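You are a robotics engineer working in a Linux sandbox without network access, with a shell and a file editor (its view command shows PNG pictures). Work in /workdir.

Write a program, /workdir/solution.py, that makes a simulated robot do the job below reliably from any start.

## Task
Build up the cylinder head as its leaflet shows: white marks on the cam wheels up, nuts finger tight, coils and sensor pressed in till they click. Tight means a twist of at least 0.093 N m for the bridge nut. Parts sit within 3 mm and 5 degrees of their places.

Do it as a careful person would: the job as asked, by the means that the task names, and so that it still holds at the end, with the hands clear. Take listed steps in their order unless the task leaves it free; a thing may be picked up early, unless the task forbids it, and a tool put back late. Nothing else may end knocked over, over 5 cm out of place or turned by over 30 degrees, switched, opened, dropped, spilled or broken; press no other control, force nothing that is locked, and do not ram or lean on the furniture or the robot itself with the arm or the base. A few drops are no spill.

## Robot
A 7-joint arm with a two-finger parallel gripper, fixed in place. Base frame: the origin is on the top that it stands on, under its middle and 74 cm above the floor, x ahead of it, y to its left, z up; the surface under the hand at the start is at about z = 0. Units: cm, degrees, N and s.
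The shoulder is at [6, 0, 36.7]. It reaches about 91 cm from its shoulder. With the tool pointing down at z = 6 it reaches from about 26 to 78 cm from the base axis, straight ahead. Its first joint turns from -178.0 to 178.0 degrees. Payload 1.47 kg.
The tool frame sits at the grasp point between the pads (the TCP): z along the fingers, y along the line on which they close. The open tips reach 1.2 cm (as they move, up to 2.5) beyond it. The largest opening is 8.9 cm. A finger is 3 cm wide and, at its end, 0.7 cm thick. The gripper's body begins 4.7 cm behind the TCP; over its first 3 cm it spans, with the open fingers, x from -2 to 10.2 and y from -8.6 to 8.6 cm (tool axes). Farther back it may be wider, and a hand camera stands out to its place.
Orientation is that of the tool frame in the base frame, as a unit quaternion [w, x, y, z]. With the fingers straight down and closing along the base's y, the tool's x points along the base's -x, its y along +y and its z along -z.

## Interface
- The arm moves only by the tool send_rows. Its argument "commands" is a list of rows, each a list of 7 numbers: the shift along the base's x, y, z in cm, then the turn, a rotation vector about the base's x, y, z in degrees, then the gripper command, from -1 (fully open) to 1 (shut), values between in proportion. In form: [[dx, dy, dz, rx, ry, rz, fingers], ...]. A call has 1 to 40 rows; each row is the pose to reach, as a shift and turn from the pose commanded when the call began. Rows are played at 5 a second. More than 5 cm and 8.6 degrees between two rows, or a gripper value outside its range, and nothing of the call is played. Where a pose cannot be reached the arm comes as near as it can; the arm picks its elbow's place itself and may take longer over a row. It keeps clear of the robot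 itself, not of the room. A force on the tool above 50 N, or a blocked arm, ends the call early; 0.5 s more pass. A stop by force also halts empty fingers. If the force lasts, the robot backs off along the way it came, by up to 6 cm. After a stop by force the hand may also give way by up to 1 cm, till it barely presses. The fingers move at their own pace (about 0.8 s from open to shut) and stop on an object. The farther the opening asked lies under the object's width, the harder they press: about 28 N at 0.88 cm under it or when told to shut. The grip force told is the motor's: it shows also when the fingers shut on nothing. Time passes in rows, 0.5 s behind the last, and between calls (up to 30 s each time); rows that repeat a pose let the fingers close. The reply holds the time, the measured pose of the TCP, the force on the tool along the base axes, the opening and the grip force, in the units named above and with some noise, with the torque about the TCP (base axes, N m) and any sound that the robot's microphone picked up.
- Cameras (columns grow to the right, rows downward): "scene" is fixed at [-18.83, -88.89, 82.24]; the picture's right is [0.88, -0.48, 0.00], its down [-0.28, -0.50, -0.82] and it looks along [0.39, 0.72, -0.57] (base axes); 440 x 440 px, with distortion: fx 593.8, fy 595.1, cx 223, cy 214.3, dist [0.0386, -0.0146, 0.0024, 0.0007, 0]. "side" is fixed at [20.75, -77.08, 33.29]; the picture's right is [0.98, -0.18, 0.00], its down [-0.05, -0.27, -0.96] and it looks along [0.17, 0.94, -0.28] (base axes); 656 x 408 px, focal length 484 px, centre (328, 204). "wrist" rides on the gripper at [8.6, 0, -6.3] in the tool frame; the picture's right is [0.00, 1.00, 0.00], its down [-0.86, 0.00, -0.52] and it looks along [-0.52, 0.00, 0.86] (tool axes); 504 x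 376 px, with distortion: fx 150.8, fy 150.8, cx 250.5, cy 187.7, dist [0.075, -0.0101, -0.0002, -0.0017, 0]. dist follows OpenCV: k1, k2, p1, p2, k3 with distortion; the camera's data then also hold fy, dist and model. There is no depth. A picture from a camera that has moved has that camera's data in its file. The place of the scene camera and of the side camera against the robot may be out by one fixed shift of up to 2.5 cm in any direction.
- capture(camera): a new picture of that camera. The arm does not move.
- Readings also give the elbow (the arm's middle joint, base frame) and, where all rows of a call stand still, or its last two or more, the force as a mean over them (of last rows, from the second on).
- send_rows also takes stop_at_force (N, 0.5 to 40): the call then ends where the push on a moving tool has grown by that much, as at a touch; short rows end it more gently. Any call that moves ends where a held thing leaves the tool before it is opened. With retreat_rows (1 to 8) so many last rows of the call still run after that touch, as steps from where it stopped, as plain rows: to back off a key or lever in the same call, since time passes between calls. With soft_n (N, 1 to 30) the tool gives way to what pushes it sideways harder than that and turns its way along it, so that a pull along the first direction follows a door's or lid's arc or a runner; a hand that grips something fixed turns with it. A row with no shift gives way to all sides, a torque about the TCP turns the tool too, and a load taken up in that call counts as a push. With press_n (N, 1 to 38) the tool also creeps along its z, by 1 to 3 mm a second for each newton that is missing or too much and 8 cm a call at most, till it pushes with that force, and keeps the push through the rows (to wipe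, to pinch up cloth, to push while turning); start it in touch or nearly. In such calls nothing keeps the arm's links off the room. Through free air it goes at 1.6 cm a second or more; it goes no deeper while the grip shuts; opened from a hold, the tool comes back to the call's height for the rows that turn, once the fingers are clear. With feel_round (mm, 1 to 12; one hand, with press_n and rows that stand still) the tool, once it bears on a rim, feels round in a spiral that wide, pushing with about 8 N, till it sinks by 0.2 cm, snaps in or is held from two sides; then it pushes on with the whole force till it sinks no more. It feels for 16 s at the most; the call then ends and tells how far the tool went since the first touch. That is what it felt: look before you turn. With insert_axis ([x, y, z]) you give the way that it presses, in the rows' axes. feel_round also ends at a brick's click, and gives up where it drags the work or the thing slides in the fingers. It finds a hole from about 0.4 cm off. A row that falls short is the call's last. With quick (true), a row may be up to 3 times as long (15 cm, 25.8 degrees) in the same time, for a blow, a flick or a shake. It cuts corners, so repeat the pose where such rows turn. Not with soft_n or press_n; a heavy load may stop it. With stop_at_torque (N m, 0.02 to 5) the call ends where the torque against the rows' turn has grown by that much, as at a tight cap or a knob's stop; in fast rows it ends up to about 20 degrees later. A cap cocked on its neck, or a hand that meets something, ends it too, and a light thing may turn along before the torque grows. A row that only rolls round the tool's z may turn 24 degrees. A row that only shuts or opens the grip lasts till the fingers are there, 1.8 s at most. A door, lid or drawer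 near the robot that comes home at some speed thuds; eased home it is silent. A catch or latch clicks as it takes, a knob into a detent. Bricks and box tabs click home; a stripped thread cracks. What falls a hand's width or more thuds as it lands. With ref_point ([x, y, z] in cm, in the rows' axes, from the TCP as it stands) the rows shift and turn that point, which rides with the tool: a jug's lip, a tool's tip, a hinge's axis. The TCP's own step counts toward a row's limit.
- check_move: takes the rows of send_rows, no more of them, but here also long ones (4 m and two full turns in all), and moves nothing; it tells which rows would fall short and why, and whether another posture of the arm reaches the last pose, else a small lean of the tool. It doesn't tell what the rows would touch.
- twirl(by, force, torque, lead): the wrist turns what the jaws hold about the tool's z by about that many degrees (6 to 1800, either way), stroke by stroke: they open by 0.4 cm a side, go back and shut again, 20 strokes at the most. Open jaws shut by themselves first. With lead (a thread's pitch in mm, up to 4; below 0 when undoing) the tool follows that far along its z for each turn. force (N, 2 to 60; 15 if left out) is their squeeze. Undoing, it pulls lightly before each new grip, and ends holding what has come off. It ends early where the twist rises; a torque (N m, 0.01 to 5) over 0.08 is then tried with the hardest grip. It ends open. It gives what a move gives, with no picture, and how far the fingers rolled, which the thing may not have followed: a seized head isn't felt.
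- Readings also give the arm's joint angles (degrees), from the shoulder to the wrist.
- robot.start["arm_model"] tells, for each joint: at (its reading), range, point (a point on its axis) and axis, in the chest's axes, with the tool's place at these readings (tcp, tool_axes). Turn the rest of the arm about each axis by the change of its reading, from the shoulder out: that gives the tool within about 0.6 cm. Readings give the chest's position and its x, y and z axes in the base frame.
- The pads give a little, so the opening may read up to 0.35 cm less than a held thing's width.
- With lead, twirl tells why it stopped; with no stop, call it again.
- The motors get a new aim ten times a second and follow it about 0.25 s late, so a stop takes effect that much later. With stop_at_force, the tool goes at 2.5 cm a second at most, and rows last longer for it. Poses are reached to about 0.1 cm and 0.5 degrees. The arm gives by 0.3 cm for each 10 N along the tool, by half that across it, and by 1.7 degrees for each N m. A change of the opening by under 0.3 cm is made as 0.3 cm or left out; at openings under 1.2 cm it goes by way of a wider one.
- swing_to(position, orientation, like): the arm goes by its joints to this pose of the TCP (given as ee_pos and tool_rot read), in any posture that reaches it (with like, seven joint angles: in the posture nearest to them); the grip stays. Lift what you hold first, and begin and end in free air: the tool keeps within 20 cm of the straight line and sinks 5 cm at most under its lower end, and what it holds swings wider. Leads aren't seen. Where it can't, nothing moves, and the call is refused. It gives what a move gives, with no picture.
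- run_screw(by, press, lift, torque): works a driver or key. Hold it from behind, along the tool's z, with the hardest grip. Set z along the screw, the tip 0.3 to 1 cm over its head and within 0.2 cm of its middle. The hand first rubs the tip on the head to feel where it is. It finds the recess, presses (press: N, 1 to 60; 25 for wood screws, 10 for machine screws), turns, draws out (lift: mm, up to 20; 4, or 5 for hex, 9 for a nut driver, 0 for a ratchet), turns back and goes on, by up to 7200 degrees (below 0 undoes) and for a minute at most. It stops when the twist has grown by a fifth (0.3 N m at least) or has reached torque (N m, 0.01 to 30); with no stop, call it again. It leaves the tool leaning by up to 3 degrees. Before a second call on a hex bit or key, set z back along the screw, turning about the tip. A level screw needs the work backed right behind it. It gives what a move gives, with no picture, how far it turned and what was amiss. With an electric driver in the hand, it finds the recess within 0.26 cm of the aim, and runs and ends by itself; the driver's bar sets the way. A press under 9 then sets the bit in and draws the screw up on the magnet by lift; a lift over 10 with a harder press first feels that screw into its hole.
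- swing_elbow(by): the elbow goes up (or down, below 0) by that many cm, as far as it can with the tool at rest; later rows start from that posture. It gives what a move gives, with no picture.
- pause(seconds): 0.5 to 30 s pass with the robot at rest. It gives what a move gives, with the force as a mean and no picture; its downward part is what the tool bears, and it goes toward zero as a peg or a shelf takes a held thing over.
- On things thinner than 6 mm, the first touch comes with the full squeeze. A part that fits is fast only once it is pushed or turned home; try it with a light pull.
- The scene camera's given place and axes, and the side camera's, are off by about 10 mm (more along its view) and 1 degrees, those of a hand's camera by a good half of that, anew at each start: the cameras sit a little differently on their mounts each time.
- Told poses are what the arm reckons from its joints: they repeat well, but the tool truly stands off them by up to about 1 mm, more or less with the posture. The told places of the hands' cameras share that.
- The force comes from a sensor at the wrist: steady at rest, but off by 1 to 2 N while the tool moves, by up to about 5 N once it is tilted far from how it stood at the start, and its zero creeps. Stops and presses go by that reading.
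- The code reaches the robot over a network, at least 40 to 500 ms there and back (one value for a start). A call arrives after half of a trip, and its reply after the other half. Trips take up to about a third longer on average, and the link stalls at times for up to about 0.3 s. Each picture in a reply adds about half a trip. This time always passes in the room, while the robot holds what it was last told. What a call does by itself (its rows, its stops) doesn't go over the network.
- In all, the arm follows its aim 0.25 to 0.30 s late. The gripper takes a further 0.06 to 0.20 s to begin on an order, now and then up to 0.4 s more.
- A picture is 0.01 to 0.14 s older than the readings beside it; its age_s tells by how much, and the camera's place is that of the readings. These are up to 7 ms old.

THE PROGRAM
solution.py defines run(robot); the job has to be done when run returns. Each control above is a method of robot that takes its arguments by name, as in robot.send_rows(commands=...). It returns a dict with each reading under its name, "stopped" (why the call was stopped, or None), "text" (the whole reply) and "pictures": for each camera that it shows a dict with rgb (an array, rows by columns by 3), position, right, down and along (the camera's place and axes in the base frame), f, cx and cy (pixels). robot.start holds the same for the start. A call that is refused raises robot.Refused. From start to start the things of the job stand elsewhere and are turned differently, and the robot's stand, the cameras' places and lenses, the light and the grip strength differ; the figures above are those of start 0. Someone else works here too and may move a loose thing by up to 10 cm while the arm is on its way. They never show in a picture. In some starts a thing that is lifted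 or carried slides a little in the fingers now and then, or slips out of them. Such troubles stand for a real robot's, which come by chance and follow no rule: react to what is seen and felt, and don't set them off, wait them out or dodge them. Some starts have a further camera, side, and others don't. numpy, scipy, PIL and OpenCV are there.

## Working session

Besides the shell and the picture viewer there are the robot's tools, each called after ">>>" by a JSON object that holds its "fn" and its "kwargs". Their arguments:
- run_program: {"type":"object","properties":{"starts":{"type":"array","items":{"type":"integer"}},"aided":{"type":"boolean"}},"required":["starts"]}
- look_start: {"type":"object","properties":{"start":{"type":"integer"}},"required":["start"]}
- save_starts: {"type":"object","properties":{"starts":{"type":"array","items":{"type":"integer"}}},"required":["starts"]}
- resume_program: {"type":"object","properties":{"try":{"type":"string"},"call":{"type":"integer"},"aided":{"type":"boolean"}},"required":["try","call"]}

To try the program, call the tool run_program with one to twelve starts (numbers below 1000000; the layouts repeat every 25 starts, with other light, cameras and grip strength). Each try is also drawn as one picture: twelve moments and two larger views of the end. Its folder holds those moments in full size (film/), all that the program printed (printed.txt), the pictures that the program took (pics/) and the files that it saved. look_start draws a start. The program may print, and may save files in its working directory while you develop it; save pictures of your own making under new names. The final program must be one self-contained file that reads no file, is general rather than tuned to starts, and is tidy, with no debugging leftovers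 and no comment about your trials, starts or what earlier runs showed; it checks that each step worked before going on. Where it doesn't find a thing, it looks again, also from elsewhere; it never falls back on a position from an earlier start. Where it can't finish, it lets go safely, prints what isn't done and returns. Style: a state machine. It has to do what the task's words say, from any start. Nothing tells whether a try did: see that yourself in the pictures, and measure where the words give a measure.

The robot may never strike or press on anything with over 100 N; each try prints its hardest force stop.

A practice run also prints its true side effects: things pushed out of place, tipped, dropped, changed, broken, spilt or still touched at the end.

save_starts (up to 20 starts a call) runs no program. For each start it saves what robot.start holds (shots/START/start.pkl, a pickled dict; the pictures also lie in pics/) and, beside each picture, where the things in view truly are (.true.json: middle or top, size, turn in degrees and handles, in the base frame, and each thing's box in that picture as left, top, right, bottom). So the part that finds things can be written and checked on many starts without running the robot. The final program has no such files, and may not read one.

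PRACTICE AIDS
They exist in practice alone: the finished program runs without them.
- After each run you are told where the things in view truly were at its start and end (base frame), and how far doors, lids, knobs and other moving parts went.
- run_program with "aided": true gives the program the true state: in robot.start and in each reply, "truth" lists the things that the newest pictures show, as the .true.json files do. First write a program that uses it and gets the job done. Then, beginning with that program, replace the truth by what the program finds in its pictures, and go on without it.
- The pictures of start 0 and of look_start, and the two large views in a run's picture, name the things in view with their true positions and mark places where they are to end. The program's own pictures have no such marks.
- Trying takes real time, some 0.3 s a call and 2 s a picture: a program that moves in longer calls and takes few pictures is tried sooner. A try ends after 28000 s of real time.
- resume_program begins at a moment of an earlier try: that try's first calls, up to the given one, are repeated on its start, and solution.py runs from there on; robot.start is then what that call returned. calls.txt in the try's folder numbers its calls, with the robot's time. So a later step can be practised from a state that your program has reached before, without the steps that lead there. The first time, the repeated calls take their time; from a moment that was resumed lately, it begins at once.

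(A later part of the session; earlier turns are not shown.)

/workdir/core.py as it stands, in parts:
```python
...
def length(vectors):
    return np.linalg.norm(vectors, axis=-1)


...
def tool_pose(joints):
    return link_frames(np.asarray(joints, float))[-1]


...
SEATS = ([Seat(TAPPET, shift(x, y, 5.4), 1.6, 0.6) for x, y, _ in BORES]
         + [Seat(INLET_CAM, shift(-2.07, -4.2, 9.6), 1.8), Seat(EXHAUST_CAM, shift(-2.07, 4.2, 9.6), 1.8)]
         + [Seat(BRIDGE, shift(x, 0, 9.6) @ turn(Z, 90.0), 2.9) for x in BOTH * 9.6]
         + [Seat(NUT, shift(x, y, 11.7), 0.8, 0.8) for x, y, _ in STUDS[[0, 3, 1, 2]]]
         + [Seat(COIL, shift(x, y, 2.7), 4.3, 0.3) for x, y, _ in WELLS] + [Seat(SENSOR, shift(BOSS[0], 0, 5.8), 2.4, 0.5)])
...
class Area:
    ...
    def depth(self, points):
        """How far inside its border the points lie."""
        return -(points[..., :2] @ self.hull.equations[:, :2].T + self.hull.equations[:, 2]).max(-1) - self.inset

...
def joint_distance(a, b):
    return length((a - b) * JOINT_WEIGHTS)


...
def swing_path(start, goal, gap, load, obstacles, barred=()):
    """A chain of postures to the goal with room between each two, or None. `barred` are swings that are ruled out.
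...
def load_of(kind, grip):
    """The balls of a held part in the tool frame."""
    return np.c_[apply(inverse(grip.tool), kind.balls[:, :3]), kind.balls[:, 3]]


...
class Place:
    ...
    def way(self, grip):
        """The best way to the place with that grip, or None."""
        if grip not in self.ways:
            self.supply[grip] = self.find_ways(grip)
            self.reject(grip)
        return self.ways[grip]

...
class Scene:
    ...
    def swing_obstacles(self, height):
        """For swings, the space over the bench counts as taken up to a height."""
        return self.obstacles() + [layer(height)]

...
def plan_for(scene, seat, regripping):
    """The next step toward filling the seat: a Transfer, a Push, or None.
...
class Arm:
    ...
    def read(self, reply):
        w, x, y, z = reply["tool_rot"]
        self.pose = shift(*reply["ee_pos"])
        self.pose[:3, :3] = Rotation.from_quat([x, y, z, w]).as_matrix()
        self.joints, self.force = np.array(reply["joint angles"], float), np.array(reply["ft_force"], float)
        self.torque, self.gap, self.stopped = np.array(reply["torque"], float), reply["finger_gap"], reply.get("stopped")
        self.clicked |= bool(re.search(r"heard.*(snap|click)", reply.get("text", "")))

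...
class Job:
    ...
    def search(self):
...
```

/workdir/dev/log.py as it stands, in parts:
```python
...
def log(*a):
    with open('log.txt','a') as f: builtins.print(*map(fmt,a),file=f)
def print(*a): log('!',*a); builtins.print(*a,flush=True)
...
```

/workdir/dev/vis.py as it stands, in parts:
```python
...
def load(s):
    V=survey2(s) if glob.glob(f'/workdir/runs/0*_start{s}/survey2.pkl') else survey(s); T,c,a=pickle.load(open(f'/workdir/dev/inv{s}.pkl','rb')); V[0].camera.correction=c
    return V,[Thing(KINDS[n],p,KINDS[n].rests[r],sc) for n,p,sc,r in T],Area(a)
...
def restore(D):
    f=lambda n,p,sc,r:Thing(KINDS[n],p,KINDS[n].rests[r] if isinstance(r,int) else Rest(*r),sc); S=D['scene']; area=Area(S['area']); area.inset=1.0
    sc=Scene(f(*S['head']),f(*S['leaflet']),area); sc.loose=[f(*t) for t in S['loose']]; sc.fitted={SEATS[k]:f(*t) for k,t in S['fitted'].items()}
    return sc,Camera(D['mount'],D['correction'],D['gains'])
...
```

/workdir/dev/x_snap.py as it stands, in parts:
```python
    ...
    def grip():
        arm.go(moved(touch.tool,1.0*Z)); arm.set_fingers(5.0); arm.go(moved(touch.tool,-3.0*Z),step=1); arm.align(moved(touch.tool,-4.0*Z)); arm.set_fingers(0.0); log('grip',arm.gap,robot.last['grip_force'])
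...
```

```bash
cd /workdir; cat dev/log.py; cat dev/q1.py; sed -n 1,60p dev/vis.py; ls runs/048_start305 | grep -v -E '^(hand|exam)' | tr '\n' ' '
```

```text
import pickle, time, os, copy
def fmt(a):
    if isinstance(a,np.ndarray): return '['+' '.join(f'{x:.2f}' if abs(x)<20 else f'{x:.1f}' for x in a.ravel())+']'
    return f'{a:.2f}' if isinstance(a,(float,np.floating)) else str(a)
import builtins, resource
def log(*a):
    with open('log.txt','a') as f: builtins.print(*map(fmt,a),file=f)
def print(*a): log('!',*a); builtins.print(*a,flush=True)
def log_trouble(e):
    import traceback
    if not isinstance(e,Setback): log(traceback.format_exc())
def log_tail(job): return ' '.join(l for l in job.arm.robot.last['text'].split('\n') if 'rolled' in l)[:150]
def log_truth(job,thing):
    T=[t for t in job.arm.robot.truth if thing.kind.name.split()[-1] in t['name'] and 'board' not in t['name'] and 'rack' not in t['name'] and 'tray' not in t['name'] and not (thing.kind is BRIDGE and 'nut' in t['name']) and not('camshaft' in t['name'] and thing.kind.name!=t['name'])]
    if not T: return ''
    mid=thing.middle if thing.kind is not HEAD else apply(thing.pose,[1.7,0,6.25])
    t=min(T,key=lambda t:length(t['centre']-mid)); return 'T'+fmt(t['centre']-mid)+f"t{t.get('tilt')}"
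def log_tilt(thing):
    T=[t for t in Counting.me.truth if t['name']==thing.kind.name]; return f"tilt{T[0].get('tilt')}" if T else ''
def log_views(job,tag,views): pickle.dump(snapshot(job,views=[pack(v) for v in views],seat=SEATS.index(job.seat),truth=job.arm.robot.truth),open(f'{tag}{job.arm.robot.n}.pkl','wb'))
def log_examined(job,thing,seen,views):
    log('  examined',seen.kind.name,len(views),'tilt',angle_between(seen.pose[:3,2],Z),'score',seen.score,seen.middle,log_truth(job,seen))
    pickle.dump(snapshot(job,views=[pack(v) for v in views],far=[pack(v) for v in job.quest.views[:8]],kind=thing.kind.name,pose=thing.pose,seen=seen.pose),open(f'exam{job.arm.robot.n}.pkl','wb'))
class Counting:
    def __init__(s,robot): Counting.me=s; s.r=robot; s.n=0; s.t=0; s.pics=0; s.Refused=robot.Refused; s.start=robot.start; s.last=robot.start; s.truth=[]; s.truths={}
    def __getattr__(s,name):
        def f(**kw):
            try: r=getattr(s.r,name)(**kw)
            except s.Refused as e: log('    refused',name,str(e)[:170]); raise
            s.n+=1; s.t=r.get('time_s',s.t)
            if 'ee_pos' in r: s.last=r
            if name=='capture' and r.get('truth'):
                s.truth=r['truth']; s.truth=s.truth['things'] if isinstance(s.truth,dict) and 'things' in s.truth else s.truth
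                with open('truth.pkl','ab') as g: pickle.dump((s.n,s.truth),g)
            if 'heard' in r.get('text',''): log('   ',[l for l in r['text'].split('\n') if 'heard' in l],name,s.n)
            if re.search('left the|limit|block',r.get('stopped') or '') or r.get('stopped') and not kw.get('stop_at_force') and not kw.get('feel_round') and name!='twirl': log('    stopped',name,s.n,r['stopped'][:150],np.array(r.get('ee_pos')),r.get('finger_gap'))
            if name=='check_move' and r.get('would fall short'): log('    check_move:',r['text'][:260].replace('\n',' '))
            return r
        return f
def pack(v): return dict(rgb=v.rgb,told=v.told,focal=v.focal,centre=v.centre,lens=v.lens,gap=v.gap)
_init=View.__init__
def _view(s,picture,camera,gap): _init(s,picture,camera,gap); s.gap=gap
View.__init__=_view
def things_of(sc): 
    f=lambda t:(t.kind.name,t.pose,t.score,(t.rest.pose,t.rest.slack,t.rest.enclosed) if t.rest else 0)
    return dict(head=f(sc.head),leaflet=f(sc.leaflet),loose=[f(t) for t in sc.loose],fitted={SEATS.index(s):f(t) for s,t in sc.fitted.items()},area=sc.area.hull.points[sc.area.hull.vertices])
def snapshot(job,**more):
    c=job.arm.camera; return dict(scene=things_of(job.scene),mount=c.mount,correction=c.correction,gains=c.gains,opening=job.arm.opening,**more)
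def log_state(job,state):
    r=job.arm.robot; log(f'{state.name} #{r.n} t{r.t:.0f} cpu{time.process_time():.0f} m{resource.getrusage(0).ru_maxrss//1024}')
    if state is State.CHOOSE: pickle.dump(snapshot(job,quest=job.quest and (job.quest.kind.name,job.quest.spot,job.quest.rounds)),open(f'state{r.n}.pkl','wb'))
def log_scene(job,views):
    sc=job.scene; log('  scene',len(views),' '.join(f"{k.name[:3]}:{min([t.score for t in sc.parts(k)]+[1]):.2f}"+(f'(-{sc.missing(k)})' if sc.missing(k) else '') for k in STOCK))
    pickle.dump(snapshot(job,views=[pack(v) for v in views]),open(f'views{job.arm.robot.n}.pkl','wb'))
def log_plan(job):
    p=job.plan; lean=lambda T:round(angle_between(T[:3,2],-Z))
    if isinstance(p,Push): log('  plan push',p.thing.kind.name,p.thing.middle,p.contact,p.stroke,lean(p.visit.tool),p.visit.tool[2,3],'top'*int(p.by_top)); return
    log('  plan',SEATS.index(job.seat),p.thing.kind.name,p.thing.middle,f'STAGE t{angle_between(p.stage.pose[:3,2],Z):.0f} h{p.stage.height}' if p.stage else '',p.cost,'w',p.grip.width,'lean',lean(p.start.way(p.grip).tool),lean(p.end.way(p.grip).tool))
def log_hand(job,view,tag):
    kind=job.plan.thing.kind; frame=view.tool@shift(z=1.5); out=[]; prior=view.tool@inverse(job.grip.tool)
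    out=[fit_edges(Thing(kind,prior),[view],[0.05,0.05,0,0,0,0],frame)]
    if tag=='now':
        p=seen_in_fingers(Thing(kind,prior),view).pose
        if not np.allclose(p,prior): out+=['SLID',apply(p,kind.middle)-apply(prior,kind.middle),turn_between(prior,p)]
    log('  hand',tag,job.arm.robot.n,*out,job.arm.gap,log_truth(job,Thing(kind,prior)))
    pickle.dump(snapshot(job,kind=kind.name,grip=job.grip.tool,width=job.grip.width,gap=job.arm.gap),open(f'hand{job.arm.robot.n}.pkl','wb'))
ALL={k.name:k for k in (HEAD,LEAFLET,*STOCK)}
def restore(D):
    f=lambda n,p,sc,r:Thing(ALL[n],p,ALL[n].rests[r] if isinstance(r,int) else Rest(*r),sc); S=D['scene']; area=Area(S['area']); area.inset=1.0
    sc=Scene(f(*S['head']),f(*S['leaflet']),area); sc.loose=[f(*t) for t in S['loose']]; sc.fitted={SEATS[k]:f(*t) for k,t in S['fitted'].items()}
    return sc,Camera(D['mount'],D['correction'],D['gains'])
RESUME=None
def run(robot):
    robot=Counting(robot)
    if RESUME is None: return guarded(Job(robot),State.SURVEY)
    D=pickle.load(open(RESUME,'rb')); robot.n=int(RESUME.split('state')[-1][:-4])
    robot.start=dict(robot.r.pause(seconds=.5)); robot.start['pictures']=robot.r.capture(camera='wrist')['pictures']; robot.n+=2
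    job=Job(robot); job.scene,job.arm.camera=restore(D); job.arm.opening=D['opening']; q=D.get('quest'); job.quest=Quest(ALL[q[0]],q[1]) if q else None; job.scene.upset|={ALL[q[0]]} if q else set()
    guarded(job,State.CHOOSE)
def guarded(job,state):
    try: job.run(state)
    except Exception:
        import traceback; log(traceback.format_exc()); raise
from vis import *
def loadD(f):
    D=pickle.load(open(f,'rb')); sc,cam=restore(D); V=[]
    for key in ('views','far'):
        L=[]
        for d in D.get(key,[]):
            p=dict(rgb=d['rgb'],position=d['told'][:3,3],right=d['told'][:3,0],down=d['told'][:3,1],along=d['told'][:3,2],f=d['focal'][0],fy=d['focal'][1],cx=d['centre'][0],cy=d['centre'][1],dist=d['lens'])
            L.append(View(p,cam,d.get('gap',8.9)))
        V.append(L)
    return D,sc,V[0],V[1]
if __name__=='__main__':
    ims=[]
    for f in sys.argv[1:]:
        D,sc,V,far=loadD(f); t=Thing(KINDS[D['kind']],D['seen'])
        print(f,t.middle,Evidence(V,STAND+sc.solids()).agreement(t.kind.marks,t.pose[None]),sc.leaflet.pose[:3,3],heading(sc.leaflet.pose[:3,0]))
        ims+=[cv2.resize(draw(v,[t],1),(420,313)) for v in V[:3]]
    ims+=[np.zeros_like(ims[0])]*(-len(ims)%3)
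    cv2.imwrite('/workdir/v/q1.png',np.vstack([np.hstack(ims[i:i+3]) for i in range(0,len(ims),3)])[...,::-1])
import sys,pickle,time,json,glob
sys.path.insert(0,'/workdir'); sys.path.insert(0,'/workdir/dev')
from core import *
import core
from geo import sheet, pk
np.set_printoptions(linewidth=200,suppress=True,precision=2)
core.log=lambda *a:None; core.log_tilt=lambda *a:''
def draw(view,things,scale=2,crop=None,colour=(255,0,0),blockers=(),size=None):
    pts=[]
    for t in things:
        sh=t.kind; eye=apply(inverse(t.pose),view.eye)
        P=np.concatenate([s.edges(eye,0.55*sh.grain)[0] for s in sh.outlines]); P=P[~hidden(eye,P,[s.grown(-.02) for s in sh.solids])]
        P=apply(t.pose,P); P=P[view.sees(P,blockers)]; pts.append(view.pixels(view.local(P)))
    uv=np.concatenate(pts) if pts else np.zeros((0,2)); im=view.rgb; o=np.zeros(2)
    if crop is not None and len(uv):
        mid=(uv.min(0)+uv.max(0))/2; h=int(max(np.ptp(uv,axis=0).max()/2+crop,16)); o=np.round(mid-h).astype(int)
        im=cv2.copyMakeBorder(im,400,400,400,400,0)[o[1]+400:o[1]+400+2*h,o[0]+400:o[0]+400+2*h]
        if size: scale=size/(2*h)
    elif crop is not None: return np.zeros((size or 50,size or 50,3),np.uint8)
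    im=np.ascontiguousarray(cv2.resize(im,None,fx=scale,fy=scale,interpolation=cv2.INTER_CUBIC))
    for p in (uv-o+.5)*scale-.5: cv2.circle(im,(int(round(p[0]*4)),int(round(p[1]*4))),4,colour,-1,cv2.LINE_AA,2)
    return im
def truth(s):
    T={}
    for f in sorted(glob.glob(f'/workdir/shots/{s%25}/pics/*.true.json')):
        for t in json.load(open(f))['things']: T[(t['name'],tuple(t['centre']))]=t
    return list(T.values())

def survey(s):
    f=glob.glob(f'/workdir/runs/0*_start{s}/survey.pkl')[0]; cam=Camera(CAMERA_MOUNT)
    st=pickle.load(open(f'/workdir/shots/{s}/start.pkl','rb'))
    w,x,y,z=st['tool_rot']; T=shift(*st['ee_pos']); T[:3,:3]=Rotation.from_quat([x,y,z,w]).as_matrix()
    cam.mount=inverse(T)@camera_pose(st['pictures']['wrist'])
    V=[View(p,cam,8.9) for p in pickle.load(open(f,'rb'))]; cam.balance(V); return V
PAL=np.array([(90,50,20),(255,220,0),(130,130,130),(-50,-50,0),(-80,-80,60),(125,125,125),(255,0,0),(0,200,255),(0,255,0),(255,120,255)])/255
def false(v): return np.clip(np.einsum('chw,ck->hwk',np.array([v.colours[c] for c in Colour],float),PAL),0,255).astype(np.uint8)
KINDS={k.name:k for k in (HEAD,LEAFLET,RACK,TRAY,BOARD,INLET_CAM,EXHAUST_CAM,TAPPET,BRIDGE,NUT,COIL,SENSOR)}
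def load(s):
    V=survey2(s) if glob.glob(f'/workdir/runs/0*_start{s}/survey2.pkl') else survey(s); T,c,a=pickle.load(open(f'/workdir/dev/inv{s}.pkl','rb')); V[0].camera.correction=c
    return V,[Thing(KINDS[n],p,KINDS[n].rests[r],sc) for n,p,sc,r in T],Area(a)
def mosaic(V,things,area=None,res=.18,z=1.5,marks=(),lim=None):
    lo,hi=(area.hull.min_bound-3,area.hull.max_bound+3) if lim is None else map(np.array,lim)
    xs=np.arange(hi[0],lo[0],-res); ys=np.arange(hi[1],lo[1],-res); P=lattice(xs,ys,z)
    best=np.zeros(len(P)); im=np.zeros((len(P),3)); big=STAND[:1]+STAND[3:]+[t.solids[0] for t in things if t.kind is LEAFLET]
    for v in V:
        d=P-v.eye; w=(-d[:,2]/length(d))**2/length(d); uv=v.pixels(v.local(P)); ok=v.inside(uv); c,r=(uv*ok[:,None]).astype(int).T
        w=w*ok*(length(d)<v.depths(v.hand+big)[r//2,c//2]); m=w>best; best[m]=w[m]
        g=110/np.median(v.rgb[...,1][v.colours[Colour.BENCH]>200]) if (v.colours[Colour.BENCH]>200).any() else 1
        im[m]=sample(v.rgb,uv[m])*g
    im=np.ascontiguousarray(np.clip(im,0,255).reshape(len(xs),len(ys),3).astype(np.uint8))
    px=lambda p:np.stack([(hi[1]-p[...,1])/res,(hi[0]-p[...,0])/res],-1).astype(np.int32)
    if area is not None: cv2.polylines(im,[px(area.hull.points[area.hull.vertices])],True,(0,255,0),1)
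    for t in things:
        B=t.kind.balls; pts=(apply(t.pose,B[:,:3])[:,None]+ring(1,0,12)*(B[:,3,None,None]+.3)).reshape(-1,3)
        cv2.polylines(im,[cv2.convexHull(px(pts))],True,(0,255,255),1); cv2.putText(im,f'{t.kind.name[0]}{t.score*100:.0f}',tuple(px(t.middle)+[8,0]),0,.36,(255,255,0),1)
    for m in marks: cv2.drawMarker(im,tuple(px(np.array(m))),(255,0,0),1,7,1)
    return im
def views_from(D):
    cam=Camera(D['mount']); V=[]
    for d in D['views']:
calls.txt film film.png log.txt pics printed.txt solution.py state1082.pkl state1110.pkl state1127.pkl state1152.pkl state1200.pkl state1233.pkl state1316.pkl state1339.pkl state1360.pkl state137.pkl state1387.pkl state1430.pkl state1441.pkl state1476.pkl state1505.pkl state1549.pkl state1568.pkl state1595.pkl state1622.pkl state1670.pkl state1701.pkl state1711.pkl state1758.pkl state1802.pkl state1813.pkl state183.pkl state1846.pkl state1868.pkl state1890.pkl state1924.pkl state1946.pkl state1966.pkl state1977.pkl state1996.pkl state2022.pkl state2056.pkl state2064.pkl state2084.pkl state2104.pkl state2132.pkl state2176.pkl state229.pkl state274.pkl state321.pkl state374.pkl state405.pkl state424.pkl state465.pkl state475.pkl state523.pkl state530.pkl state546.pkl state588.pkl state606.pkl state646.pkl state691.pkl state746.pkl state787.pkl state805.pkl state832.pkl state873.pkl state91.pkl state915.pkl state931.pkl state972.pkl views1127.pkl views1152.pkl views1200.pkl views1360.pkl views1387.pkl views1430.pkl views1505.pkl views1549.pkl views1595.pkl views1670.pkl views1758.pkl views1802.pkl views1890.pkl views1966.pkl views1996.pkl views2022.pkl views2104.pkl views2132.pkl views2176.pkl views2221.pkl views424.pkl views546.pkl views606.pkl views805.pkl views832.pkl views91.pkl views931.pkl 
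```

```bash
cd /workdir; cat src/62_grips.py src/63_scene.py; grep -n "class Area" -A32 src/55_search.py; grep -n "def bench_area" -A22 src/55_search.py
```

```text
# ---------------------------------------------------------------------------------------------------------
# Ways to hold the parts
# ---------------------------------------------------------------------------------------------------------

PAD_HALF_WIDTH, PAD_LENGTH = 1.55, 3.4
SPINS = turn(Z, np.arange(0.0, 360.0, 15.0))
ENDS = turn(Z, [0.0, 180.0])


@dataclass(eq=False)
class Grip:
    """The tool's pose in a part's frame, the part's width there, and whether it can be fitted while held so."""
    tool: np.ndarray
    width: float
    cost: float = 0.0
    fits: bool = True


@dataclass
class Section:
    """A piece of a part that the pads can take: `span` along the z axis of each of the `frames`.

    A slant of 0 points the tool down that axis, one of 90 across it, and the pads end `reach` beyond it. Along
    the axis they are placed by their lowest corner (`floors`) or by their middle (`middles`). The part's
    `weight` acts at the height `balance`. A hold that the part can roll out of has a `cost` of its own.
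    """
    width: float
    span: tuple
    slants: tuple
    reaches: tuple
    floors: tuple = ()
    middles: tuple = ()
    frames: tuple = (np.eye(4),)
    weight: float = 0.0
    balance: float = 0.0
    cost: float = 0.0

    def hold(self, tool, heights):
        """How firmly the pads lie on the axis at these heights, from 0 at their border to 1."""
        x, _, z = apply(inverse(tool), lattice(0, 0, heights)).T
        tip = tip_reach(self.width)
        return ramp(np.minimum.reduce([PAD_HALF_WIDTH - np.abs(x), tip - z, z - tip + PAD_LENGTH]), 0.0, 0.7) + 1e-9

    def grips(self):
        heights, anywhere = spread(*self.span, 0.05), spread(-6, 6, 0.05)
        for slant, reach in itertools.product(self.slants, self.reaches):
            level = turn(Y, -float(slant)) @ POINTING_DOWN
            corners = apply(level, lattice(BOTH * PAD_HALF_WIDTH, 0, tip_reach(self.width)))
            level = moved(level, [reach - corners[:, 0].max(), 0, -corners[:, 2].min()])
            middle = np.average(anywhere, weights=self.hold(level, anywhere))
            for height in [*self.floors, *np.subtract(self.middles, middle)]:
                tool = moved(level, height * Z)
                hold = self.hold(tool, heights)
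                held = 0.05 * hold.sum()
                strain = self.weight * abs(np.average(heights, weights=hold) - self.balance) / held
                if held > 0.2 and strain < 14:
                    cost = self.cost + 0.5 / held + 0.06 * strain + 0.05 * abs(reach - PAD_HALF_WIDTH)
                    yield from (Grip(frame @ tool @ end, self.width, cost) for frame in self.frames for end in ENDS)


def shaft_frames(spins, y=0.0, z=0.0):
    """Frames whose z axis runs along a part's x axis, and whose x axis points down at a spin of 0."""
    return shift(0, y, z) @ turn(X, np.asarray(spins, float)) @ turn(Y, 90.0)


SLANTS = np.arange(0, 181, 15)
LOBES = Section(3.7, (-4.65, 0.4), (75, 90, 105), (1.4,), (), (-2.1,), shaft_frames([0, 180], 0.35), 6.7, -1.7)
NOSES = [LOBES, replace(LOBES, slants=(60, 120), reaches=(1.45,)), replace(LOBES, slants=(45, 52, 128, 135), reaches=(1.9,))]
CAM_SECTIONS = [*NOSES, *(replace(section, frames=shaft_frames([-15, 15, 165, 195], 0.35), cost=0.6) for section in NOSES),
                replace(LOBES, width=3.0, frames=shaft_frames([70, 90, 110, 250, 270, 290])),
                Section(2.04, (0.4, 3.75), (90,), (1.0,), (), (2.07,), shaft_frames(np.arange(0, 360, 15)), 6.7, -1.7)]
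BRIDGE_FACES = shaft_frames([0, 90, 180, 270], z=1.07)
SECTIONS = {
    TAPPET: [Section(2.8, (0, 2.6), SLANTS[:7], (1.15, 1.55, 2.1), (0.3, 1.25), frames=(shift(), flipped(2.6)))],
    INLET_CAM: CAM_SECTIONS,
    EXHAUST_CAM: CAM_SECTIONS,
    BRIDGE: [Section(2.0, (-7.3, 7.3), SLANTS[2:7], (0.75,), (), np.arange(-6.4, 6.5, 1.6), BRIDGE_FACES, 1.4),
             Section(2.0, (-3.0, 3.0), (75, 90), (0.35,), (), (0.0,), BRIDGE_FACES @ shift(-0.72), 1.4)],
    NUT: [Section(1.4, (0.25, 1.3), SLANTS[:7], (0.55, 1.0, 1.55, 2.1), (0.42,)),
          Section(1.4, (0.25, 1.3), (97,), (0.52,), (0.4,)),
          Section(1.6, (0.9, 1.35), SLANTS[:7], (0.6, 1.55, 2.1), (0.2,), frames=(flipped(1.35),))],
    COIL: [Section(3.0, (9.75, 12.45), SLANTS[:10], (0.9, 1.25, 1.55, 2.1), (8.8, 9.5, 10.3), weight=1.9, balance=7.5),
           Section(2.0, (0, 9.75), SLANTS[2:11], (0.8,), (), np.arange(1.4, 8, 1.6), weight=1.9, balance=7.5)],
    SENSOR: [Section(2.6, (2.4, 4.3), SLANTS[:10], (0.5, 1.05, 1.55, 2.1), (1.5, 2.0, 2.5)),
             Section(1.6, (0, 1.5), SLANTS[4:9], (0.9,), (), (-0.6, -0.1)),
             Section(1.6, (4.3, 5.5), SLANTS[4:9], (0.9,), (), (6.1, 6.4)),
             Section(5.5, (-0.7, 0.7), (0,), (0.8, 1.55, 2.3), (-0.9, -0.4), frames=(shift(z=2.75) @ turn(X, 90.0),))],
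}

# How parts are held in their seats: a camshaft to turn it, a coil or the sensor to press it home.
WHEEL_RIM = Section(6.3, (-12.05, -11.05), SLANTS[4:9], (0.6, 1.2), (), (-12.2,), shaft_frames([0]))
SEATED_SECTIONS = {INLET_CAM: WHEEL_RIM, EXHAUST_CAM: WHEEL_RIM,
                   COIL: Section(3.0, (9.75, 12.45), SLANTS[:4], (1.55,), (9.6,), frames=SPINS[:12]),
                   SENSOR: Section(2.6, (2.4, 4.3), SLANTS[:3], (1.55,), (2.75,), frames=SPINS[:12])}


def symmetries(kind):
    return SPINS if kind.is_round else ENDS if kind is BRIDGE else ENDS[:1]


def can_fit(kind, tool):
    """Whether a part held so can be fitted: nuts and bridges have to be held from above and near their middle."""
    slant, middle = angle_between(tool[:3, 2], -Z), apply(inverse(tool), kind.middle)
    return kind not in (NUT, BRIDGE) or slant < 35 and abs(middle[0]) < 2.5


@lru_cache(maxsize=None)
def grips_of(kind):
    """The grips in which nothing but the pads touches the part."""
    found = []
    for section in SECTIONS[kind]:
        grips, balls = list(section.grips()), np.concatenate(finger_balls(round(section.width + 0.4, 1)))
        room = ball_room(np.array([grip.tool for grip in grips]), balls, kind.solids)
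        found += [replace(grip, fits=can_fit(kind, grip.tool)) for grip, gap in zip(grips, room) if gap > 0.05]
    return found


# ---------------------------------------------------------------------------------------------------------
# Ways for the hand to a part's place and away from it
# ---------------------------------------------------------------------------------------------------------

WIDE, NARROW, SNUG, NUT_OPENING = 1.8, 0.8, 0.45, 2.3
HOVER_HEIGHT = 17.5
CARRY_HEIGHTS = np.array([10.0, 13.0, 15.7, HOVER_HEIGHT])
STEEPEST_LEAN = 78.0


@dataclass
class Lane:
    """Straight lines from a place up to where the arm can swing, and the arm's posture up there."""
    stops: list
    joints: np.ndarray


@dataclass
class Visit:
    """A pose of the empty hand, the arm's posture there, and the lane that leads to it."""
    tool: np.ndarray
    joints: np.ndarray
    lane: Lane


@dataclass
class Way:
    """Where the part and the tool are at a place, how far the fingers open there, and the lanes of the empty
    and the loaded hand."""
    part: np.ndarray
    tool: np.ndarray
    opening: float
    empty: Lane
    loaded: Lane
    cost: float


def load_of(kind, grip):
    """The balls of a held part in the tool frame."""
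    return np.c_[apply(inverse(grip.tool), kind.balls[:, :3]), kind.balls[:, 3]]


def lean_cost(tools):
    lean = angle_between(tools[..., :3, 2], -Z) / 45
    return 0.5 * lean + 0.4 * lean ** 2


class Place:
    """A pose at which a part is picked up or put down. It has to rise by `lift` before it can move sideways.

    Where it is `screwed` on, the hand needs room to turn, and would rather hold it on the tool's own axis. The
    fingers open by the first of the `plays` more than its width if there is room for that, else by the second.
    """

    def __init__(self, kind, pose, obstacles, lift=0.7, screwed=False, plays=(WIDE, NARROW)):
        self.kind, self.pose, self.obstacles, self.lift, self.screwed = kind, pose, obstacles, lift, screwed
        self.plays, self.own, self.ways, self.supply = plays, placed(kind.solids, pose), {}, {}

    def choices(self, grip):
        """Those of the part's like poses at which the tool points downward and its tips are above the bench."""
        parts = self.pose @ symmetries(self.kind)
        tools = parts @ grip.tool
        corners = apply(tools, lattice(BOTH * PAD_HALF_WIDTH, BOTH * (grip.width + self.plays[1] + 1.4) / 2, tip_reach(grip.width)))
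        return parts[(angle_between(tools[:, :3, 2], -Z) < STEEPEST_LEAN) & (corners[..., 2].min(1) > TIP_MARGIN)]

    def holding_cost(self, grip):
        return self.screwed * (4 * length(grip.tool[:2, 3]) + angle_between(grip.tool[:3, 2], -Z) / 8)

    def least_cost(self, grip):
        return lean_cost(self.choices(grip) @ grip.tool).min(initial=np.inf) + self.holding_cost(grip)

    def way(self, grip):
        """The best way to the place with that grip, or None."""
        if grip not in self.ways:
            self.supply[grip] = self.find_ways(grip)
            self.reject(grip)
        return self.ways[grip]

    def reject(self, grip):
        """Goes on to the next best way with that grip."""
        self.ways[grip] = next(self.supply[grip], None)

    def find_ways(self, grip):
        parts = self.choices(grip)
        if not len(parts):
            return
        tools, load = parts @ grip.tool, load_of(self.kind, grip)
        most, least = np.add(grip.width, self.plays).tolist()
        wide, narrow, shut = (hand_room(tools, opening, self.obstacles) for opening in (most, least, grip.width))
        wide = np.minimum(wide, hand_room(tools, most, [BENCH]) + 0.3)
        free = np.flatnonzero((np.minimum(narrow, shut) > 0) & (hand_room(tools, least, [BENCH]) > 0))
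        if not len(free):
            return
        joints, costs = best_postures(tools[free], self.obstacles + [BENCH], load)
        costs += lean_cost(tools[free]) + 0.5 * np.maximum(1 - np.minimum(narrow, shut)[free], 0) + 0.3 * (wide[free] < 0.3)
        for k in np.argsort(costs)[:min(np.isfinite(costs).sum(), 5)]:
            tool, opening = tools[free[k]], most if wide[free[k]] > 0.3 else least
            if self.screwed and np.ptp(turning_room(tool, joints[k], self.pose[:3, 3], NUT_OPENING, self.obstacles)) < 70:
                continue
            empty = self.lane(tool, joints[k], opening, NO_LOAD)
            loaded = empty and self.lane(tool, joints[k], grip.width, load)
            if loaded:
                yield Way(parts[free[k]], tool, opening, empty, loaded, costs[k] + self.holding_cost(grip))

    def visits(self, tools, gap, room, most, costs=0.0):
        """Visits to up to so many of the tool poses, the easiest first; `room` is what the hand has to spare at each."""
        costs = costs + lean_cost(tools) + 0.5 * np.maximum(1 - room, 0)
        free = np.argsort(np.where(room > 0, costs, np.inf))[:min(np.sum(room > 0), 150)]
        if len(free):
            joints, posture_costs = best_postures(tools[free], self.obstacles + [BENCH])
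            for k in np.argsort(costs[free] + posture_costs)[:min(np.isfinite(posture_costs).sum(), most)]:
                lane = self.lane(tools[free[k]], joints[k], gap, NO_LOAD)
                if lane:
                    yield Visit(tools[free[k]], joints[k], lane)

    def lane(self, tool, joints, gap, load):
        """A free lane from the tool's pose upward, or None.

        The empty hand would rather back along its fingers. A part is lifted no higher than it has to be.
        """
        back, start = -tool[:3, 2], moved(tool, self.lift * Z * bool(len(load)))
        outward = unit((tool[:3, 3] - SHOULDER) * [1, 1, 0])
        exits = [8 * back, 3 * Z, 9 * unit(back * [1, 1, 0]), 4 * back + 6 * outward]
        balls = np.concatenate([*finger_balls(round(gap, 1)), load])
        for way_out in ([exits[1], exits[0], *exits[2:]] if len(load) else exits):
            stops = [tool, start, moved(start, way_out)]
            lowest = np.min(apply(stops[-1], balls[:, :3])[:, 2] - balls[:, 3])
            tops = moved(stops[-1], np.outer(np.maximum(CARRY_HEIGHTS - lowest, 0.5), Z))
            roomy = tops[ball_room(tops, balls, self.obstacles + STAND) > 3.0] if len(load) else []
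            stops.append([*roomy, tops[-1]][0])
            tools = along(stops, 1.2)
            if (hand_room(tools, gap, self.obstacles + [BENCH]).min() > -0.03
                    and (len(load) or hand_room(tools, gap, self.own).min() > -TIP_MARGIN)
                    and ball_room(along(stops[1:], 1.2), load, self.obstacles + STAND).min() > -0.2):
                track = follow(joints, along(stops, 3.0))
                if track is not None and arm_room(track, self.obstacles + [BENCH], load).min() > 0:
                    return Lane([stop for stop, before in zip(stops[1:], stops) if not np.allclose(stop, before)], track[-1])
        return None


def best_grip(start, end, grips, limit=np.inf):
    """The grip that serves both places best, and its cost; None and infinity if none stays under the limit."""
    bounds = np.array([grip.cost + start.least_cost(grip) for grip in grips])
    bounds += [end.least_cost(grip) if np.isfinite(bound) else 0.0 for grip, bound in zip(grips, bounds)]
    best, best_cost = None, np.inf
    for k in np.argsort(bounds):
        if bounds[k] + 0.8 >= min(best_cost, limit):
            break
        grip = grips[k]
        if start.way(grip) and end.way(grip):
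            cost = grip.cost + start.way(grip).cost + end.way(grip).cost
            if cost < min(best_cost, limit):
                best, best_cost = grip, cost
    return best, best_cost


# ---------------------------------------------------------------------------------------------------------
# What is known of the bench
# ---------------------------------------------------------------------------------------------------------

class Scene:
    """The head, the leaflet, the loose things and the parts that are fitted.

    Things that are `lost` are kept clear of till they turn up again. `unsure` are finds that still need a close
    look, and `mistaken` those that it has not borne out since the last pick. `pushes` are those tried so far, and
    `picks` the spots at which a grip has been tried. Parts of the kinds in `upset` have fallen or been let go unseen.
    """

    def __init__(self, head, leaflet, area):
        self.head, self.leaflet, self.area = head, leaflet, area
        self.loose, self.fitted, self.lost, self.unsure = [], {}, [], []
        self.mistaken, self.pushes, self.picks, self.upset = [], [], [], set()

    def solids(self, *without):
        things = [self.head, self.leaflet, *self.loose, *self.fitted.values()]
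        return [solid for thing in things if thing not in without for solid in thing.solids]

    def obstacles(self, *without):
        """The things' solids, those of lost things, and the wall behind the leaflet."""
        wall = box((-40, -18.5), (-150, 150), (0, 150)).at(self.leaflet.pose)
        return self.solids(*without) + [solid for thing in self.lost for solid in thing.solids] + [wall]

    def swing_obstacles(self, height):
        """For swings, the space over the bench counts as taken up to a height."""
        return self.obstacles() + [layer(height)]

    def assembly(self):
        """The head and its fitted parts as one thing. The bridges sit exactly enough to aim by."""
        solids = [solid for seat in self.fitted for solid in placed(seat.kind.solids, seat.pose)]
        outlines = [solid for seat in self.fitted if seat.kind is BRIDGE for solid in placed(BRIDGE.outlines, seat.pose)]
        return Thing(replace(HEAD, solids=HEAD.solids + solids, outlines=HEAD.outlines + outlines), self.head.pose, self.head.rest)

    def parts(self, kind):
        return [thing for thing in self.loose if thing.kind is kind]

    def perches(self, kind):
        """The rests on top of other things in which a part is looked for, once one of its kind has been upset.

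        The board's holes would pass for nuts, and on the head only a part with a colour of its own shows.
        """
        slabs = self.parts(TRAY) + self.parts(BOARD) * (kind is not NUT)
        rests = [replace(rest, pose=moved(rest.pose, 2 * slab.middle[2] * Z), perch=slab)
                 for slab in slabs for rest in kind.rests if not rest.enclosed]
        if kind in (*CAMS, COIL, SENSOR):
            rests += [Rest(shift(z=height) @ turn(Y, pitch) @ kind.rests[0].pose, (1.0, 0, 5), perch=self.head)
                      for height, pitch in itertools.product((7.5, 9.5, 11.5), spread(-20, 12, 8))]
        return rests if kind in self.upset else []

    def missing(self, kind):
        return STOCK[kind][0] - len(self.parts(kind)) - sum(seat.kind is kind for seat in self.fitted)

    def gone(self, views):
        """The loose things that the views show to be no longer there."""
        return [thing for thing in self.loose if is_gone(thing, views, STAND + self.solids(thing))]

    def shifted(self, views, area):
        """The loose things in the area whose edges the views do not show where they were."""
        def matches(thing):
            edges = fit_edges(Thing(thing.kind, thing.pose), views, [0.15, 0.15, 0, 0, 0, 0], None, STAND + self.solids(thing))
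            return edges is None or edges > 0.25

        return [thing for thing in self.loose if views and area.depth(thing.middle) > -thing.kind.size and not matches(thing)]

    def lose(self, thing):
        self.loose.remove(thing)
        self.lost.append(thing)

    def reconsider(self, views, kind):
        """Gives up parts that are thought to lie where the views clearly show one of the kind."""
        self.mistaken = []
        others = [thing for thing in self.loose if thing.kind in SECTIONS and thing.kind is not kind and not thing.examined]
        for found in find(kind, Evidence(views, STAND + self.solids(*others)), self.area, max(self.missing(kind), 0)):
            for other in others:
                likelier = found.score > max(STOCK[kind][1], other.score - 0.05)
                if likelier and other in self.loose and not has_room(found, other.solids, 0.5):
                    self.lose(other)

    def find_missing(self, views, area, sought=None):
        """Adds the missing things that the views show, and returns them. For the `sought` kind a faint likeness will do."""
        evidence, added = Evidence(views, STAND + self.solids()), []
        for kind, (_, least) in STOCK.items():
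            wrong = [thing.middle for thing in self.mistaken if thing.kind is kind]
            found = find(kind, evidence, area, self.missing(kind) + len(wrong), self.perches(kind)) if self.missing(kind) else []
            found = [thing for thing in found if thing.score > (0.33 if kind is sought else least)
                     and all(length(thing.middle - spot) > 1.5 for spot in wrong)]
            for thing in found[:self.missing(kind)]:
                self.loose.append(thing)
                added.append(thing)
                evidence.cover(thing.solids)
                alike = sorted((lost for lost in self.lost if lost.kind is kind), key=lambda lost: length(lost.middle - thing.middle))
                self.lost = [lost for lost in self.lost if lost not in alike[:1]]
        for thing in added:
            settle(thing, STAND + self.solids(thing))
        return added
118:class Area:
119-    """A convex part of the bench, given by points that it holds."""
120-
121-    def __init__(self, points, margin=0.0):
122-        around = (np.asarray(points)[:, None, :2] + ring(max(margin, 0.01), 0, 16)[:, :2]).reshape(-1, 2)
123-        self.hull, self.inset = ConvexHull(around), max(-margin, 0.0)
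124-
125-    def depth(self, points):
126-        """How far inside its border the points lie."""
127-        return -(points[..., :2] @ self.hull.equations[:, :2].T + self.hull.equations[:, 2]).max(-1) - self.inset
128-
129-    def spots(self, step):
130-        low, high = self.hull.min_bound, self.hull.max_bound
131-        spots = lattice(spread(low[0], high[0], step), spread(low[1], high[1], step))
132-        return spots[self.depth(spots) > 0]
133-
134-
135-def bench_area(evidence):
136-    """The part of the bench that the views show within the arm's reach."""
137-    axis = spread(-100, 100, 1.5)
138-    spots = lattice(axis + SHOULDER[0], axis)
139-    wooden = (evidence.shows(Colour.BENCH, spots, 0.0) > 0.6) & (length(spots - SHOULDER * X) < 100)
140-    wooden = cv2.morphologyEx(wooden.reshape(len(axis), -1).astype(np.uint8), cv2.MORPH_OPEN, np.ones((3, 3), np.uint8))
141-    return Area(spots[wooden.ravel() > 0], -1.0)
142-
143-
144-def fit_resting(thing, views, blockers, settled=False):
145-    """Fits the edges of a thing that rests on the bench; see fit_edges. Once it is `settled`, its height and pitch stay."""
146-    grain, slack = thing.kind.grain * (1.2 if settled else 1.0), np.multiply(thing.rest.slack, Y if settled else 1)
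147-    yaw = 0.0 if thing.kind.is_round and abs(thing.pose[2, 2]) > 0.9 else np.degrees(2 * grain / thing.kind.size)
148-    return fit_edges(thing, views, np.r_[grain, grain, slack, yaw], level_frame(thing), blockers)
149-
150-
135:def bench_area(evidence):
136-    """The part of the bench that the views show within the arm's reach."""
137-    axis = spread(-100, 100, 1.5)
138-    spots = lattice(axis + SHOULDER[0], axis)
139-    wooden = (evidence.shows(Colour.BENCH, spots, 0.0) > 0.6) & (length(spots - SHOULDER * X) < 100)
140-    wooden = cv2.morphologyEx(wooden.reshape(len(axis), -1).astype(np.uint8), cv2.MORPH_OPEN, np.ones((3, 3), np.uint8))
141-    return Area(spots[wooden.ravel() > 0], -1.0)
142-
143-
144-def fit_resting(thing, views, blockers, settled=False):
145-    """Fits the edges of a thing that rests on the bench; see fit_edges. Once it is `settled`, its height and pitch stay."""
146-    grain, slack = thing.kind.grain * (1.2 if settled else 1.0), np.multiply(thing.rest.slack, Y if settled else 1)
147-    yaw = 0.0 if thing.kind.is_round and abs(thing.pose[2, 2]) > 0.9 else np.degrees(2 * grain / thing.kind.size)
148-    return fit_edges(thing, views, np.r_[grain, grain, slack, yaw], level_frame(thing), blockers)
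149-
150-
151-def overlap(thing, solids):
152-    """How deep the thing reaches into the solids, apart from the end of it that stands in a holder."""
153-    centres, radii = apply(thing.pose, thing.kind.balls[:, :3]), thing.kind.balls[:, 3]
154-    free = centres[:, 2] > thing.rest.enclosed
155-    return -clearance(centres[free], radii[free], solids, 0.0)
156-
157-
```

```bash
cd /workdir; cat > dev/drops.py <<'E'
import glob,re,sys,numpy as np
rows=[]
for f in sorted(glob.glob('/workdir/runs/0*_start*/log.txt')):
    run=f.split('/')[-2]
    if int(run[:3])<int(sys.argv[1]): continue
    L=open(f).read().split('\n'); kind=None; src=None
    for i,l in enumerate(L):
        m=re.match(r'  plan \d+ ([a-z ]+) \[([^\]]*)\]',l)
        if m: kind=m.group(1); src=np.array(m.group(2).split(),float)
        if 'left the tool' in l and l.strip().startswith('stopped'):
            p=np.array(re.search(r'\[([^\]]*)\]',l).group(1).split(),float); how=l.split()[1]; q=None
            for l2 in L[i:i+60]:
                m=re.match(r'  examined '+kind+r' \d+ tilt \S+ score (\S+) \[([^\]]*)\]',l2)
                if m and float(m.group(1))>.6: q=np.array(m.group(2).split(),float); break
                if l2.startswith('  plan'): break
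            ok='built up' in ''.join(L[-3:])
            print(run,f'{kind[:8]:8}',f'{how:9}','src',src[:2].round(),'stop',p.round(),'found',None if q is None else q.round(),'' if q is None else 'd %.0f'%np.hypot(*(q-p)[:2]),'' if ok else 'FAILED')
E
python3 dev/drops.py 36
```

```text
036_start117 tappet   swing_to  src [ 46. -41.] stop [ 49. -35.  16.] found [ 40. -41.   1.] d 11 
036_start71 tappet   swing_to  src [ 24. -36.] stop [ 40. -16.  15.] found None  
036_start71 tappet   send_rows src [ 21. -16.] stop [ 22. -16.  10.] found [ 21. -16.   2.] d 0 
036_start73 tappet   send_rows src [ 46. -44.] stop [ 46. -44.   8.] found None  FAILED
036_start73 bridge   send_rows src [12. 34.] stop [12. 34.  7.] found [12. 34.  1.] d 0 FAILED
041_start127 bridge   swing_to  src [20. 47.] stop [38. 32. 17.] found [32. 37.  1.] d 8 FAILED
041_start127 bridge   send_rows src [20. 52.] stop [20. 52.  8.] found [19. 52.  1.] d 1 FAILED
041_start129 coil     send_rows src [ 55. -20.] stop [ 55. -20.  16.] found None  FAILED
045_start206 tappet   send_rows src [ 30. -39.] stop [ 30. -39.   8.] found [ 30. -38.   1.] d 1 
045_start206 tappet   send_rows src [ 30. -39.] stop [ 30. -39.   9.] found [ 30. -38.   1.] d 1 
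045_start214 tappet   send_rows src [11. 24.] stop [11. 26. 12.] found [10. 24.  1.] d 2 
045_start214 bridge   swing_to  src [ 6. 52.] stop [18. 48. 17.] found [ 6. 60.  1.] d 18 
045_start214 bridge   send_rows src [ 6. 60.] stop [ 6. 60.  7.] found [ 6. 60.  1.] d 1 
045_start214 nut      swing_to  src [50. -6.] stop [51. -0. 20.] found [51.  0.  1.] d 0 
045_start215 bridge   send_rows src [12. 39.] stop [12. 39. 13.] found [12. 39.  1.] d 1 
045_start216 tappet   send_rows src [ 32. -30.] stop [ 33. -30.   7.] found [ 33. -30.   1.] d 0 
045_start216 inlet ca swing_to  src [ 7. 49.] stop [21. 40. 17.] found [19. 45.  3.] d 5 
045_start217 tappet   send_rows src [44. -9.] stop [44. -9.  8.] found [ 44. -10.   1.] d 1 
045_start217 tappet   send_rows src [44. -9.] stop [44. -9.  9.] found [ 44. -10.   1.] d 1 
045_start217 exhaust  send_rows src [42. 48.] stop [42. 50.  8.] found [42. 48.  4.] d 2 
045_start217 exhaust  send_rows src [42. 48.] stop [42. 50. 10.] found [42. 48.  4.] d 2 
045_start217 coil     swing_to  src [ 52. -22.] stop [11. 45. 13.] found None  
045_start218 tappet   send_rows src [ 31. -31.] stop [ 32. -30.   8.] found [ 33. -30.   1.] d 1 
045_start218 tappet   send_rows src [ 23. -10.] stop [23. -9. 14.] found [21. -9.  1.] d 2 
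045_start219 tappet   swing_to  src [42. 20.] stop [36. 31. 17.] found None  FAILED
045_start219 tappet   send_rows src [54.  4.] stop [54.  4. 19.] found [64.  6.  1.] d 10 FAILED
045_start219 exhaust  swing_to  src [46. 66.] stop [32. 34. 20.] found None  FAILED
046_start219 exhaust  send_rows src [38. 43.] stop [36. 46.  7.] found None  FAILED
046_start219 exhaust  send_rows src [38. 43.] stop [36. 46.  7.] found None  FAILED
048_start305 tappet   swing_to  src [28.  0.] stop [32.  5. 13.] found None  FAILED
048_start305 exhaust  swing_to  src [43. 68.] stop [22. 45. 20.] found [36. 55.  2.] d 18 FAILED
048_start305 bridge   swing_to  src [17. 53.] stop [-10.  43.  20.] found None  FAILED
048_start308 coil     send_rows src [ 43. -13.] stop [ 43. -12.  16.] found [ 9. 44.  7.] d 66 
```

```bash
cd /workdir; export OMP_NUM_THREADS=1; cat > dev/carry_stat.py <<'E'
from vis import *
import re
def carries(run):
    L=open(run+'/log.txt').read().split('\n')
    for i,l in enumerate(L):
        m=re.match(r'CHOOSE #(\d+)',l)
        if m and re.match(r'  plan \d+ ',L[i+1]): yield f'{run}/state{m.group(1)}.pkl',int(L[i+1].split()[1])
def stat(path,start,area):
    q=np.concatenate([a+np.linspace(0,1,40)[:,None]*(b-a) for a,b in zip([start]+path,path)]); P=tool_pose(q)[:,:3,3]
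    return length(np.diff(P,axis=0)).sum(),length(P[-1]-P[0]),area.depth(P).min(),min(area.depth(P[0]),area.depth(P[-1])),P[:,2].max(),sum(joint_distance(a,b) for a,b in zip([start]+path,path)),len(path)
if __name__=='__main__':
    out=[]
    for run in sys.argv[2:]:
        for f,k in carries(run):
            D=pickle.load(open(f,'rb')); sc,cam=restore(D); p=plan_for(sc,SEATS[k],False)
            if not isinstance(p,Transfer): continue
            a,b=p.start.way(p.grip),p.end.way(p.grip); sc.loose.remove(p.thing)
            path=swing_path(a.loaded.joints,b.loaded.joints,p.grip.width,load_of(p.thing.kind,p.grip),sc.swing_obstacles(7.5))
            if path is None: print(f,'no path'); continue
            s=stat(path,a.loaded.joints,sc.area); out.append((f,k,*s))
            print(f[-26:],k,p.thing.kind.name[:6],'len %.0f direct %.0f depth %.0f ends %.0f top %.0f jd %.0f n %d'%s,(b.loaded.joints-a.loaded.joints).round(),flush=True)
    pickle.dump(out,open(sys.argv[1],'wb'))
E
(cd dev; python3 carry_stat.py /tmp/cs_a.pkl ../runs/048_start305 ../runs/048_start302 ../runs/048_start223 ../runs/048_start300 > /tmp/cs_a.txt 2>&1 &  python3 carry_stat.py /tmp/cs_b.pkl ../runs/048_start303 ../runs/048_start307 ../runs/048_start308 ../runs/048_start310 > /tmp/cs_b.txt 2>&1; wait); grep start305 /tmp/cs_a.txt; tail -3 /tmp/cs_b.txt
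```

```text
s/048_start305/state91.pkl 0 tappet len 30 direct 25 depth 27 ends 27 top 20 jd 86 n 2 [  74.   -8.  -38.   -3.   -0.   11. -101.]
/048_start305/state137.pkl 1 tappet len 26 direct 25 depth 25 ends 25 top 19 jd 66 n 1 [ 34.   1.  -1. -14.   0.  13. 219.]
/048_start305/state183.pkl 2 tappet len 36 direct 32 depth 32 ends 32 top 20 jd 64 n 2 [ 55.  10.   2. -15.   0.   5.   0.]
/048_start305/state229.pkl 3 tappet len 30 direct 25 depth 32 ends 35 top 20 jd 58 n 2 [ 35.  20.   0. -27.   0.   8. -68.]
/048_start305/state274.pkl 4 tappet len 59 direct 49 depth 9 ends 9 top 20 jd 113 n 2 [107.   7.   1. -11.   0.   4. -96.]
/048_start305/state321.pkl 5 tappet len 77 direct 50 depth 10 ends 10 top 20 jd 125 n 2 [105.  25.  -0. -30.   0.   4.  57.]
/048_start305/state374.pkl 6 tappet len 26 direct 25 depth 30 ends 30 top 19 jd 49 n 1 [ 39.   8.  23. -17.  23.   9.  57.]
/048_start305/state465.pkl 6 tappet len 78 direct 14 depth 23 ends 30 top 19 jd 160 n 3 [ -73.  -43.  101.    1.  135.   72. -172.]
/048_start305/state475.pkl 6 tappet len 78 direct 14 depth 23 ends 30 top 19 jd 160 n 3 [ -73.  -43.  101.    1.  135.   72. -172.]
/048_start305/state523.pkl 7 tappet len 58 direct 52 depth 13 ends 13 top 20 jd 158 n 2 [  58.   60.    7.  -76.   38.   68. -154.]
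/048_start305/state546.pkl 7 tappet len 58 direct 52 depth 13 ends 13 top 20 jd 160 n 2 [  61.   60.    4.  -76.   39.   68. -153.]
/048_start305/state646.pkl 7 tappet len 40 direct 36 depth 11 ends 11 top 20 jd 71 n 2 [-53. -22.   0.  15.   0.   7.  27.]
/048_start305/state691.pkl 8 inlet  len 35 direct 34 depth 27 ends 27 top 21 jd 102 n 1 [-15. -65.   0.  82.  20. -19. 153.]
/048_start305/state746.pkl 9 exhaus len 111 direct 38 depth 19 ends 19 top 22 jd 223 n 3 [ -35.  -47.    0.   77. -147.  -66.  116.]
/048_start305/state873.pkl 9 exhaus len 37 direct 31 depth 17 ends 17 top 20 jd 104 n 2 [  20.  -23.    0.   42.   25.   -8. -161.]
/048_start305/state972.pkl 9 exhaus len 30 direct 28 depth 16 ends 16 top 20 jd 62 n 2 [-39.  -9.  -1.  -1.  14.   4. 126.]
048_start305/state1082.pkl 10 bridge len 73 direct 19 depth -2 ends 26 top 20 jd 74 n 2 [-17. -23.  -1.  20.   0.   3. 117.]
048_start305/state1233.pkl 10 bridge len 39 direct 37 depth 17 ends 17 top 20 jd 86 n 1 [-24. -54.  -0.  76.  -1.  -7. -58.]
048_start305/state1316.pkl 11 bridge len 64 direct 51 depth 16 ends 16 top 20 jd 134 n 3 [ 87. -10.  -2.  29. -24. -41. 106.]
048_start305/state1846.pkl 11 bridge len 65 direct 60 depth 16 ends 16 top 20 jd 89 n 2 [  78.    9.    1.  -11.    3.   -2. -101.]
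048_start305/state1924.pkl 11 bridge len 66 direct 60 depth 16 ends 16 top 20 jd 91 n 2 [  80.    9.    0.  -10.    4.   -4. -101.]
048_start310/state1737.pkl 16 coil len 28 direct 20 depth 24 ends 24 top 26 jd 81 n 2 [  47.  -15.   -3.   30.  -71.   14. -149.]
048_start310/state1890.pkl 17 coil len 76 direct 34 depth 10 ends 18 top 29 jd 155 n 4 [  27.   24.   -4.   29.  -82. -131. -117.]
048_start310/state1974.pkl 18 sensor len 121 direct 39 depth -21 ends 11 top 20 jd 172 n 3 [109. -13. -67.   2. 115.  58.  54.]
```

```bash
cd /workdir; cat > dev/cs_sum.py <<'E'
import pickle,sys,numpy as np
R=sum((pickle.load(open(f,'rb')) for f in sys.argv[1:]),[]); A=np.array([r[1:] for r in R],float)
k,ln,di,dep,ends,top,jd,n=A.T
print(len(A),'carries; mean len %.1f direct %.1f; len>1.5 direct+10: %d; off bench(<3): %d; <8 and below ends: %d; top mean %.1f >28: %d; jd %.0f; n'%(ln.mean(),di.mean(),(ln>1.5*di+10).sum(),(dep<3).sum(),((dep<8)&(dep<ends-1)).sum(),top.mean(),(top>28).sum(),jd.mean()),np.bincount(n.astype(int)))
E
python3 dev/cs_sum.py /tmp/cs_a.pkl /tmp/cs_b.pkl; cat /tmp/cs_a.txt /tmp/cs_b.txt | awk '{for(i=1;i<=NF;i++) if($i=="depth") d=$(i+1); if(d<6) print}' | cut -c1-150
```

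```text
169 carries; mean len 50.2 direct 37.5; len>1.5 direct+10: 26; off bench(<3): 6; <8 and below ends: 7; top mean 21.0 >28: 9; jd 99; n [ 0 74 74 17  4]
048_start305/state1082.pkl 10 bridge len 73 direct 19 depth -2 ends 26 top 20 jd 74 n 2 [-17. -23.  -1.  20.   0.   3. 117.]
/048_start307/state763.pkl 11 bridge len 81 direct 31 depth -2 ends 22 top 20 jd 106 n 2 [-52. -27.  -5.   9.  45.  36.  96.]
048_start307/state1761.pkl 16 coil len 73 direct 67 depth 5 ends 5 top 25 jd 140 n 2 [ 94. -20.  -1.  23.  -6.  33. 161.]
048_start307/state2008.pkl 18 sensor len 75 direct 42 depth -1 ends 6 top 22 jd 165 n 1 [ 84. -86.   2.  63. 152. 132.  23.]
/048_start308/state228.pkl 3 tappet len 72 direct 59 depth 4 ends 4 top 20 jd 103 n 2 [ 91. -29.   0.  35.  -0.  -6.   4.]
/048_start310/state468.pkl 8 inlet  len 81 direct 27 depth 2 ends 25 top 20 jd 124 n 2 [  6. -39. -11.  50.  -0.  14. 176.]
/048_start310/state630.pkl 10 bridge len 50 direct 28 depth 2 ends 10 top 20 jd 56 n 2 [-31.   1.   0. -17.  -0.  15.  47.]
048_start310/state1974.pkl 18 sensor len 121 direct 39 depth -21 ends 11 top 20 jd 172 n 3 [109. -13. -67.   2. 115.  58.  54.]
```

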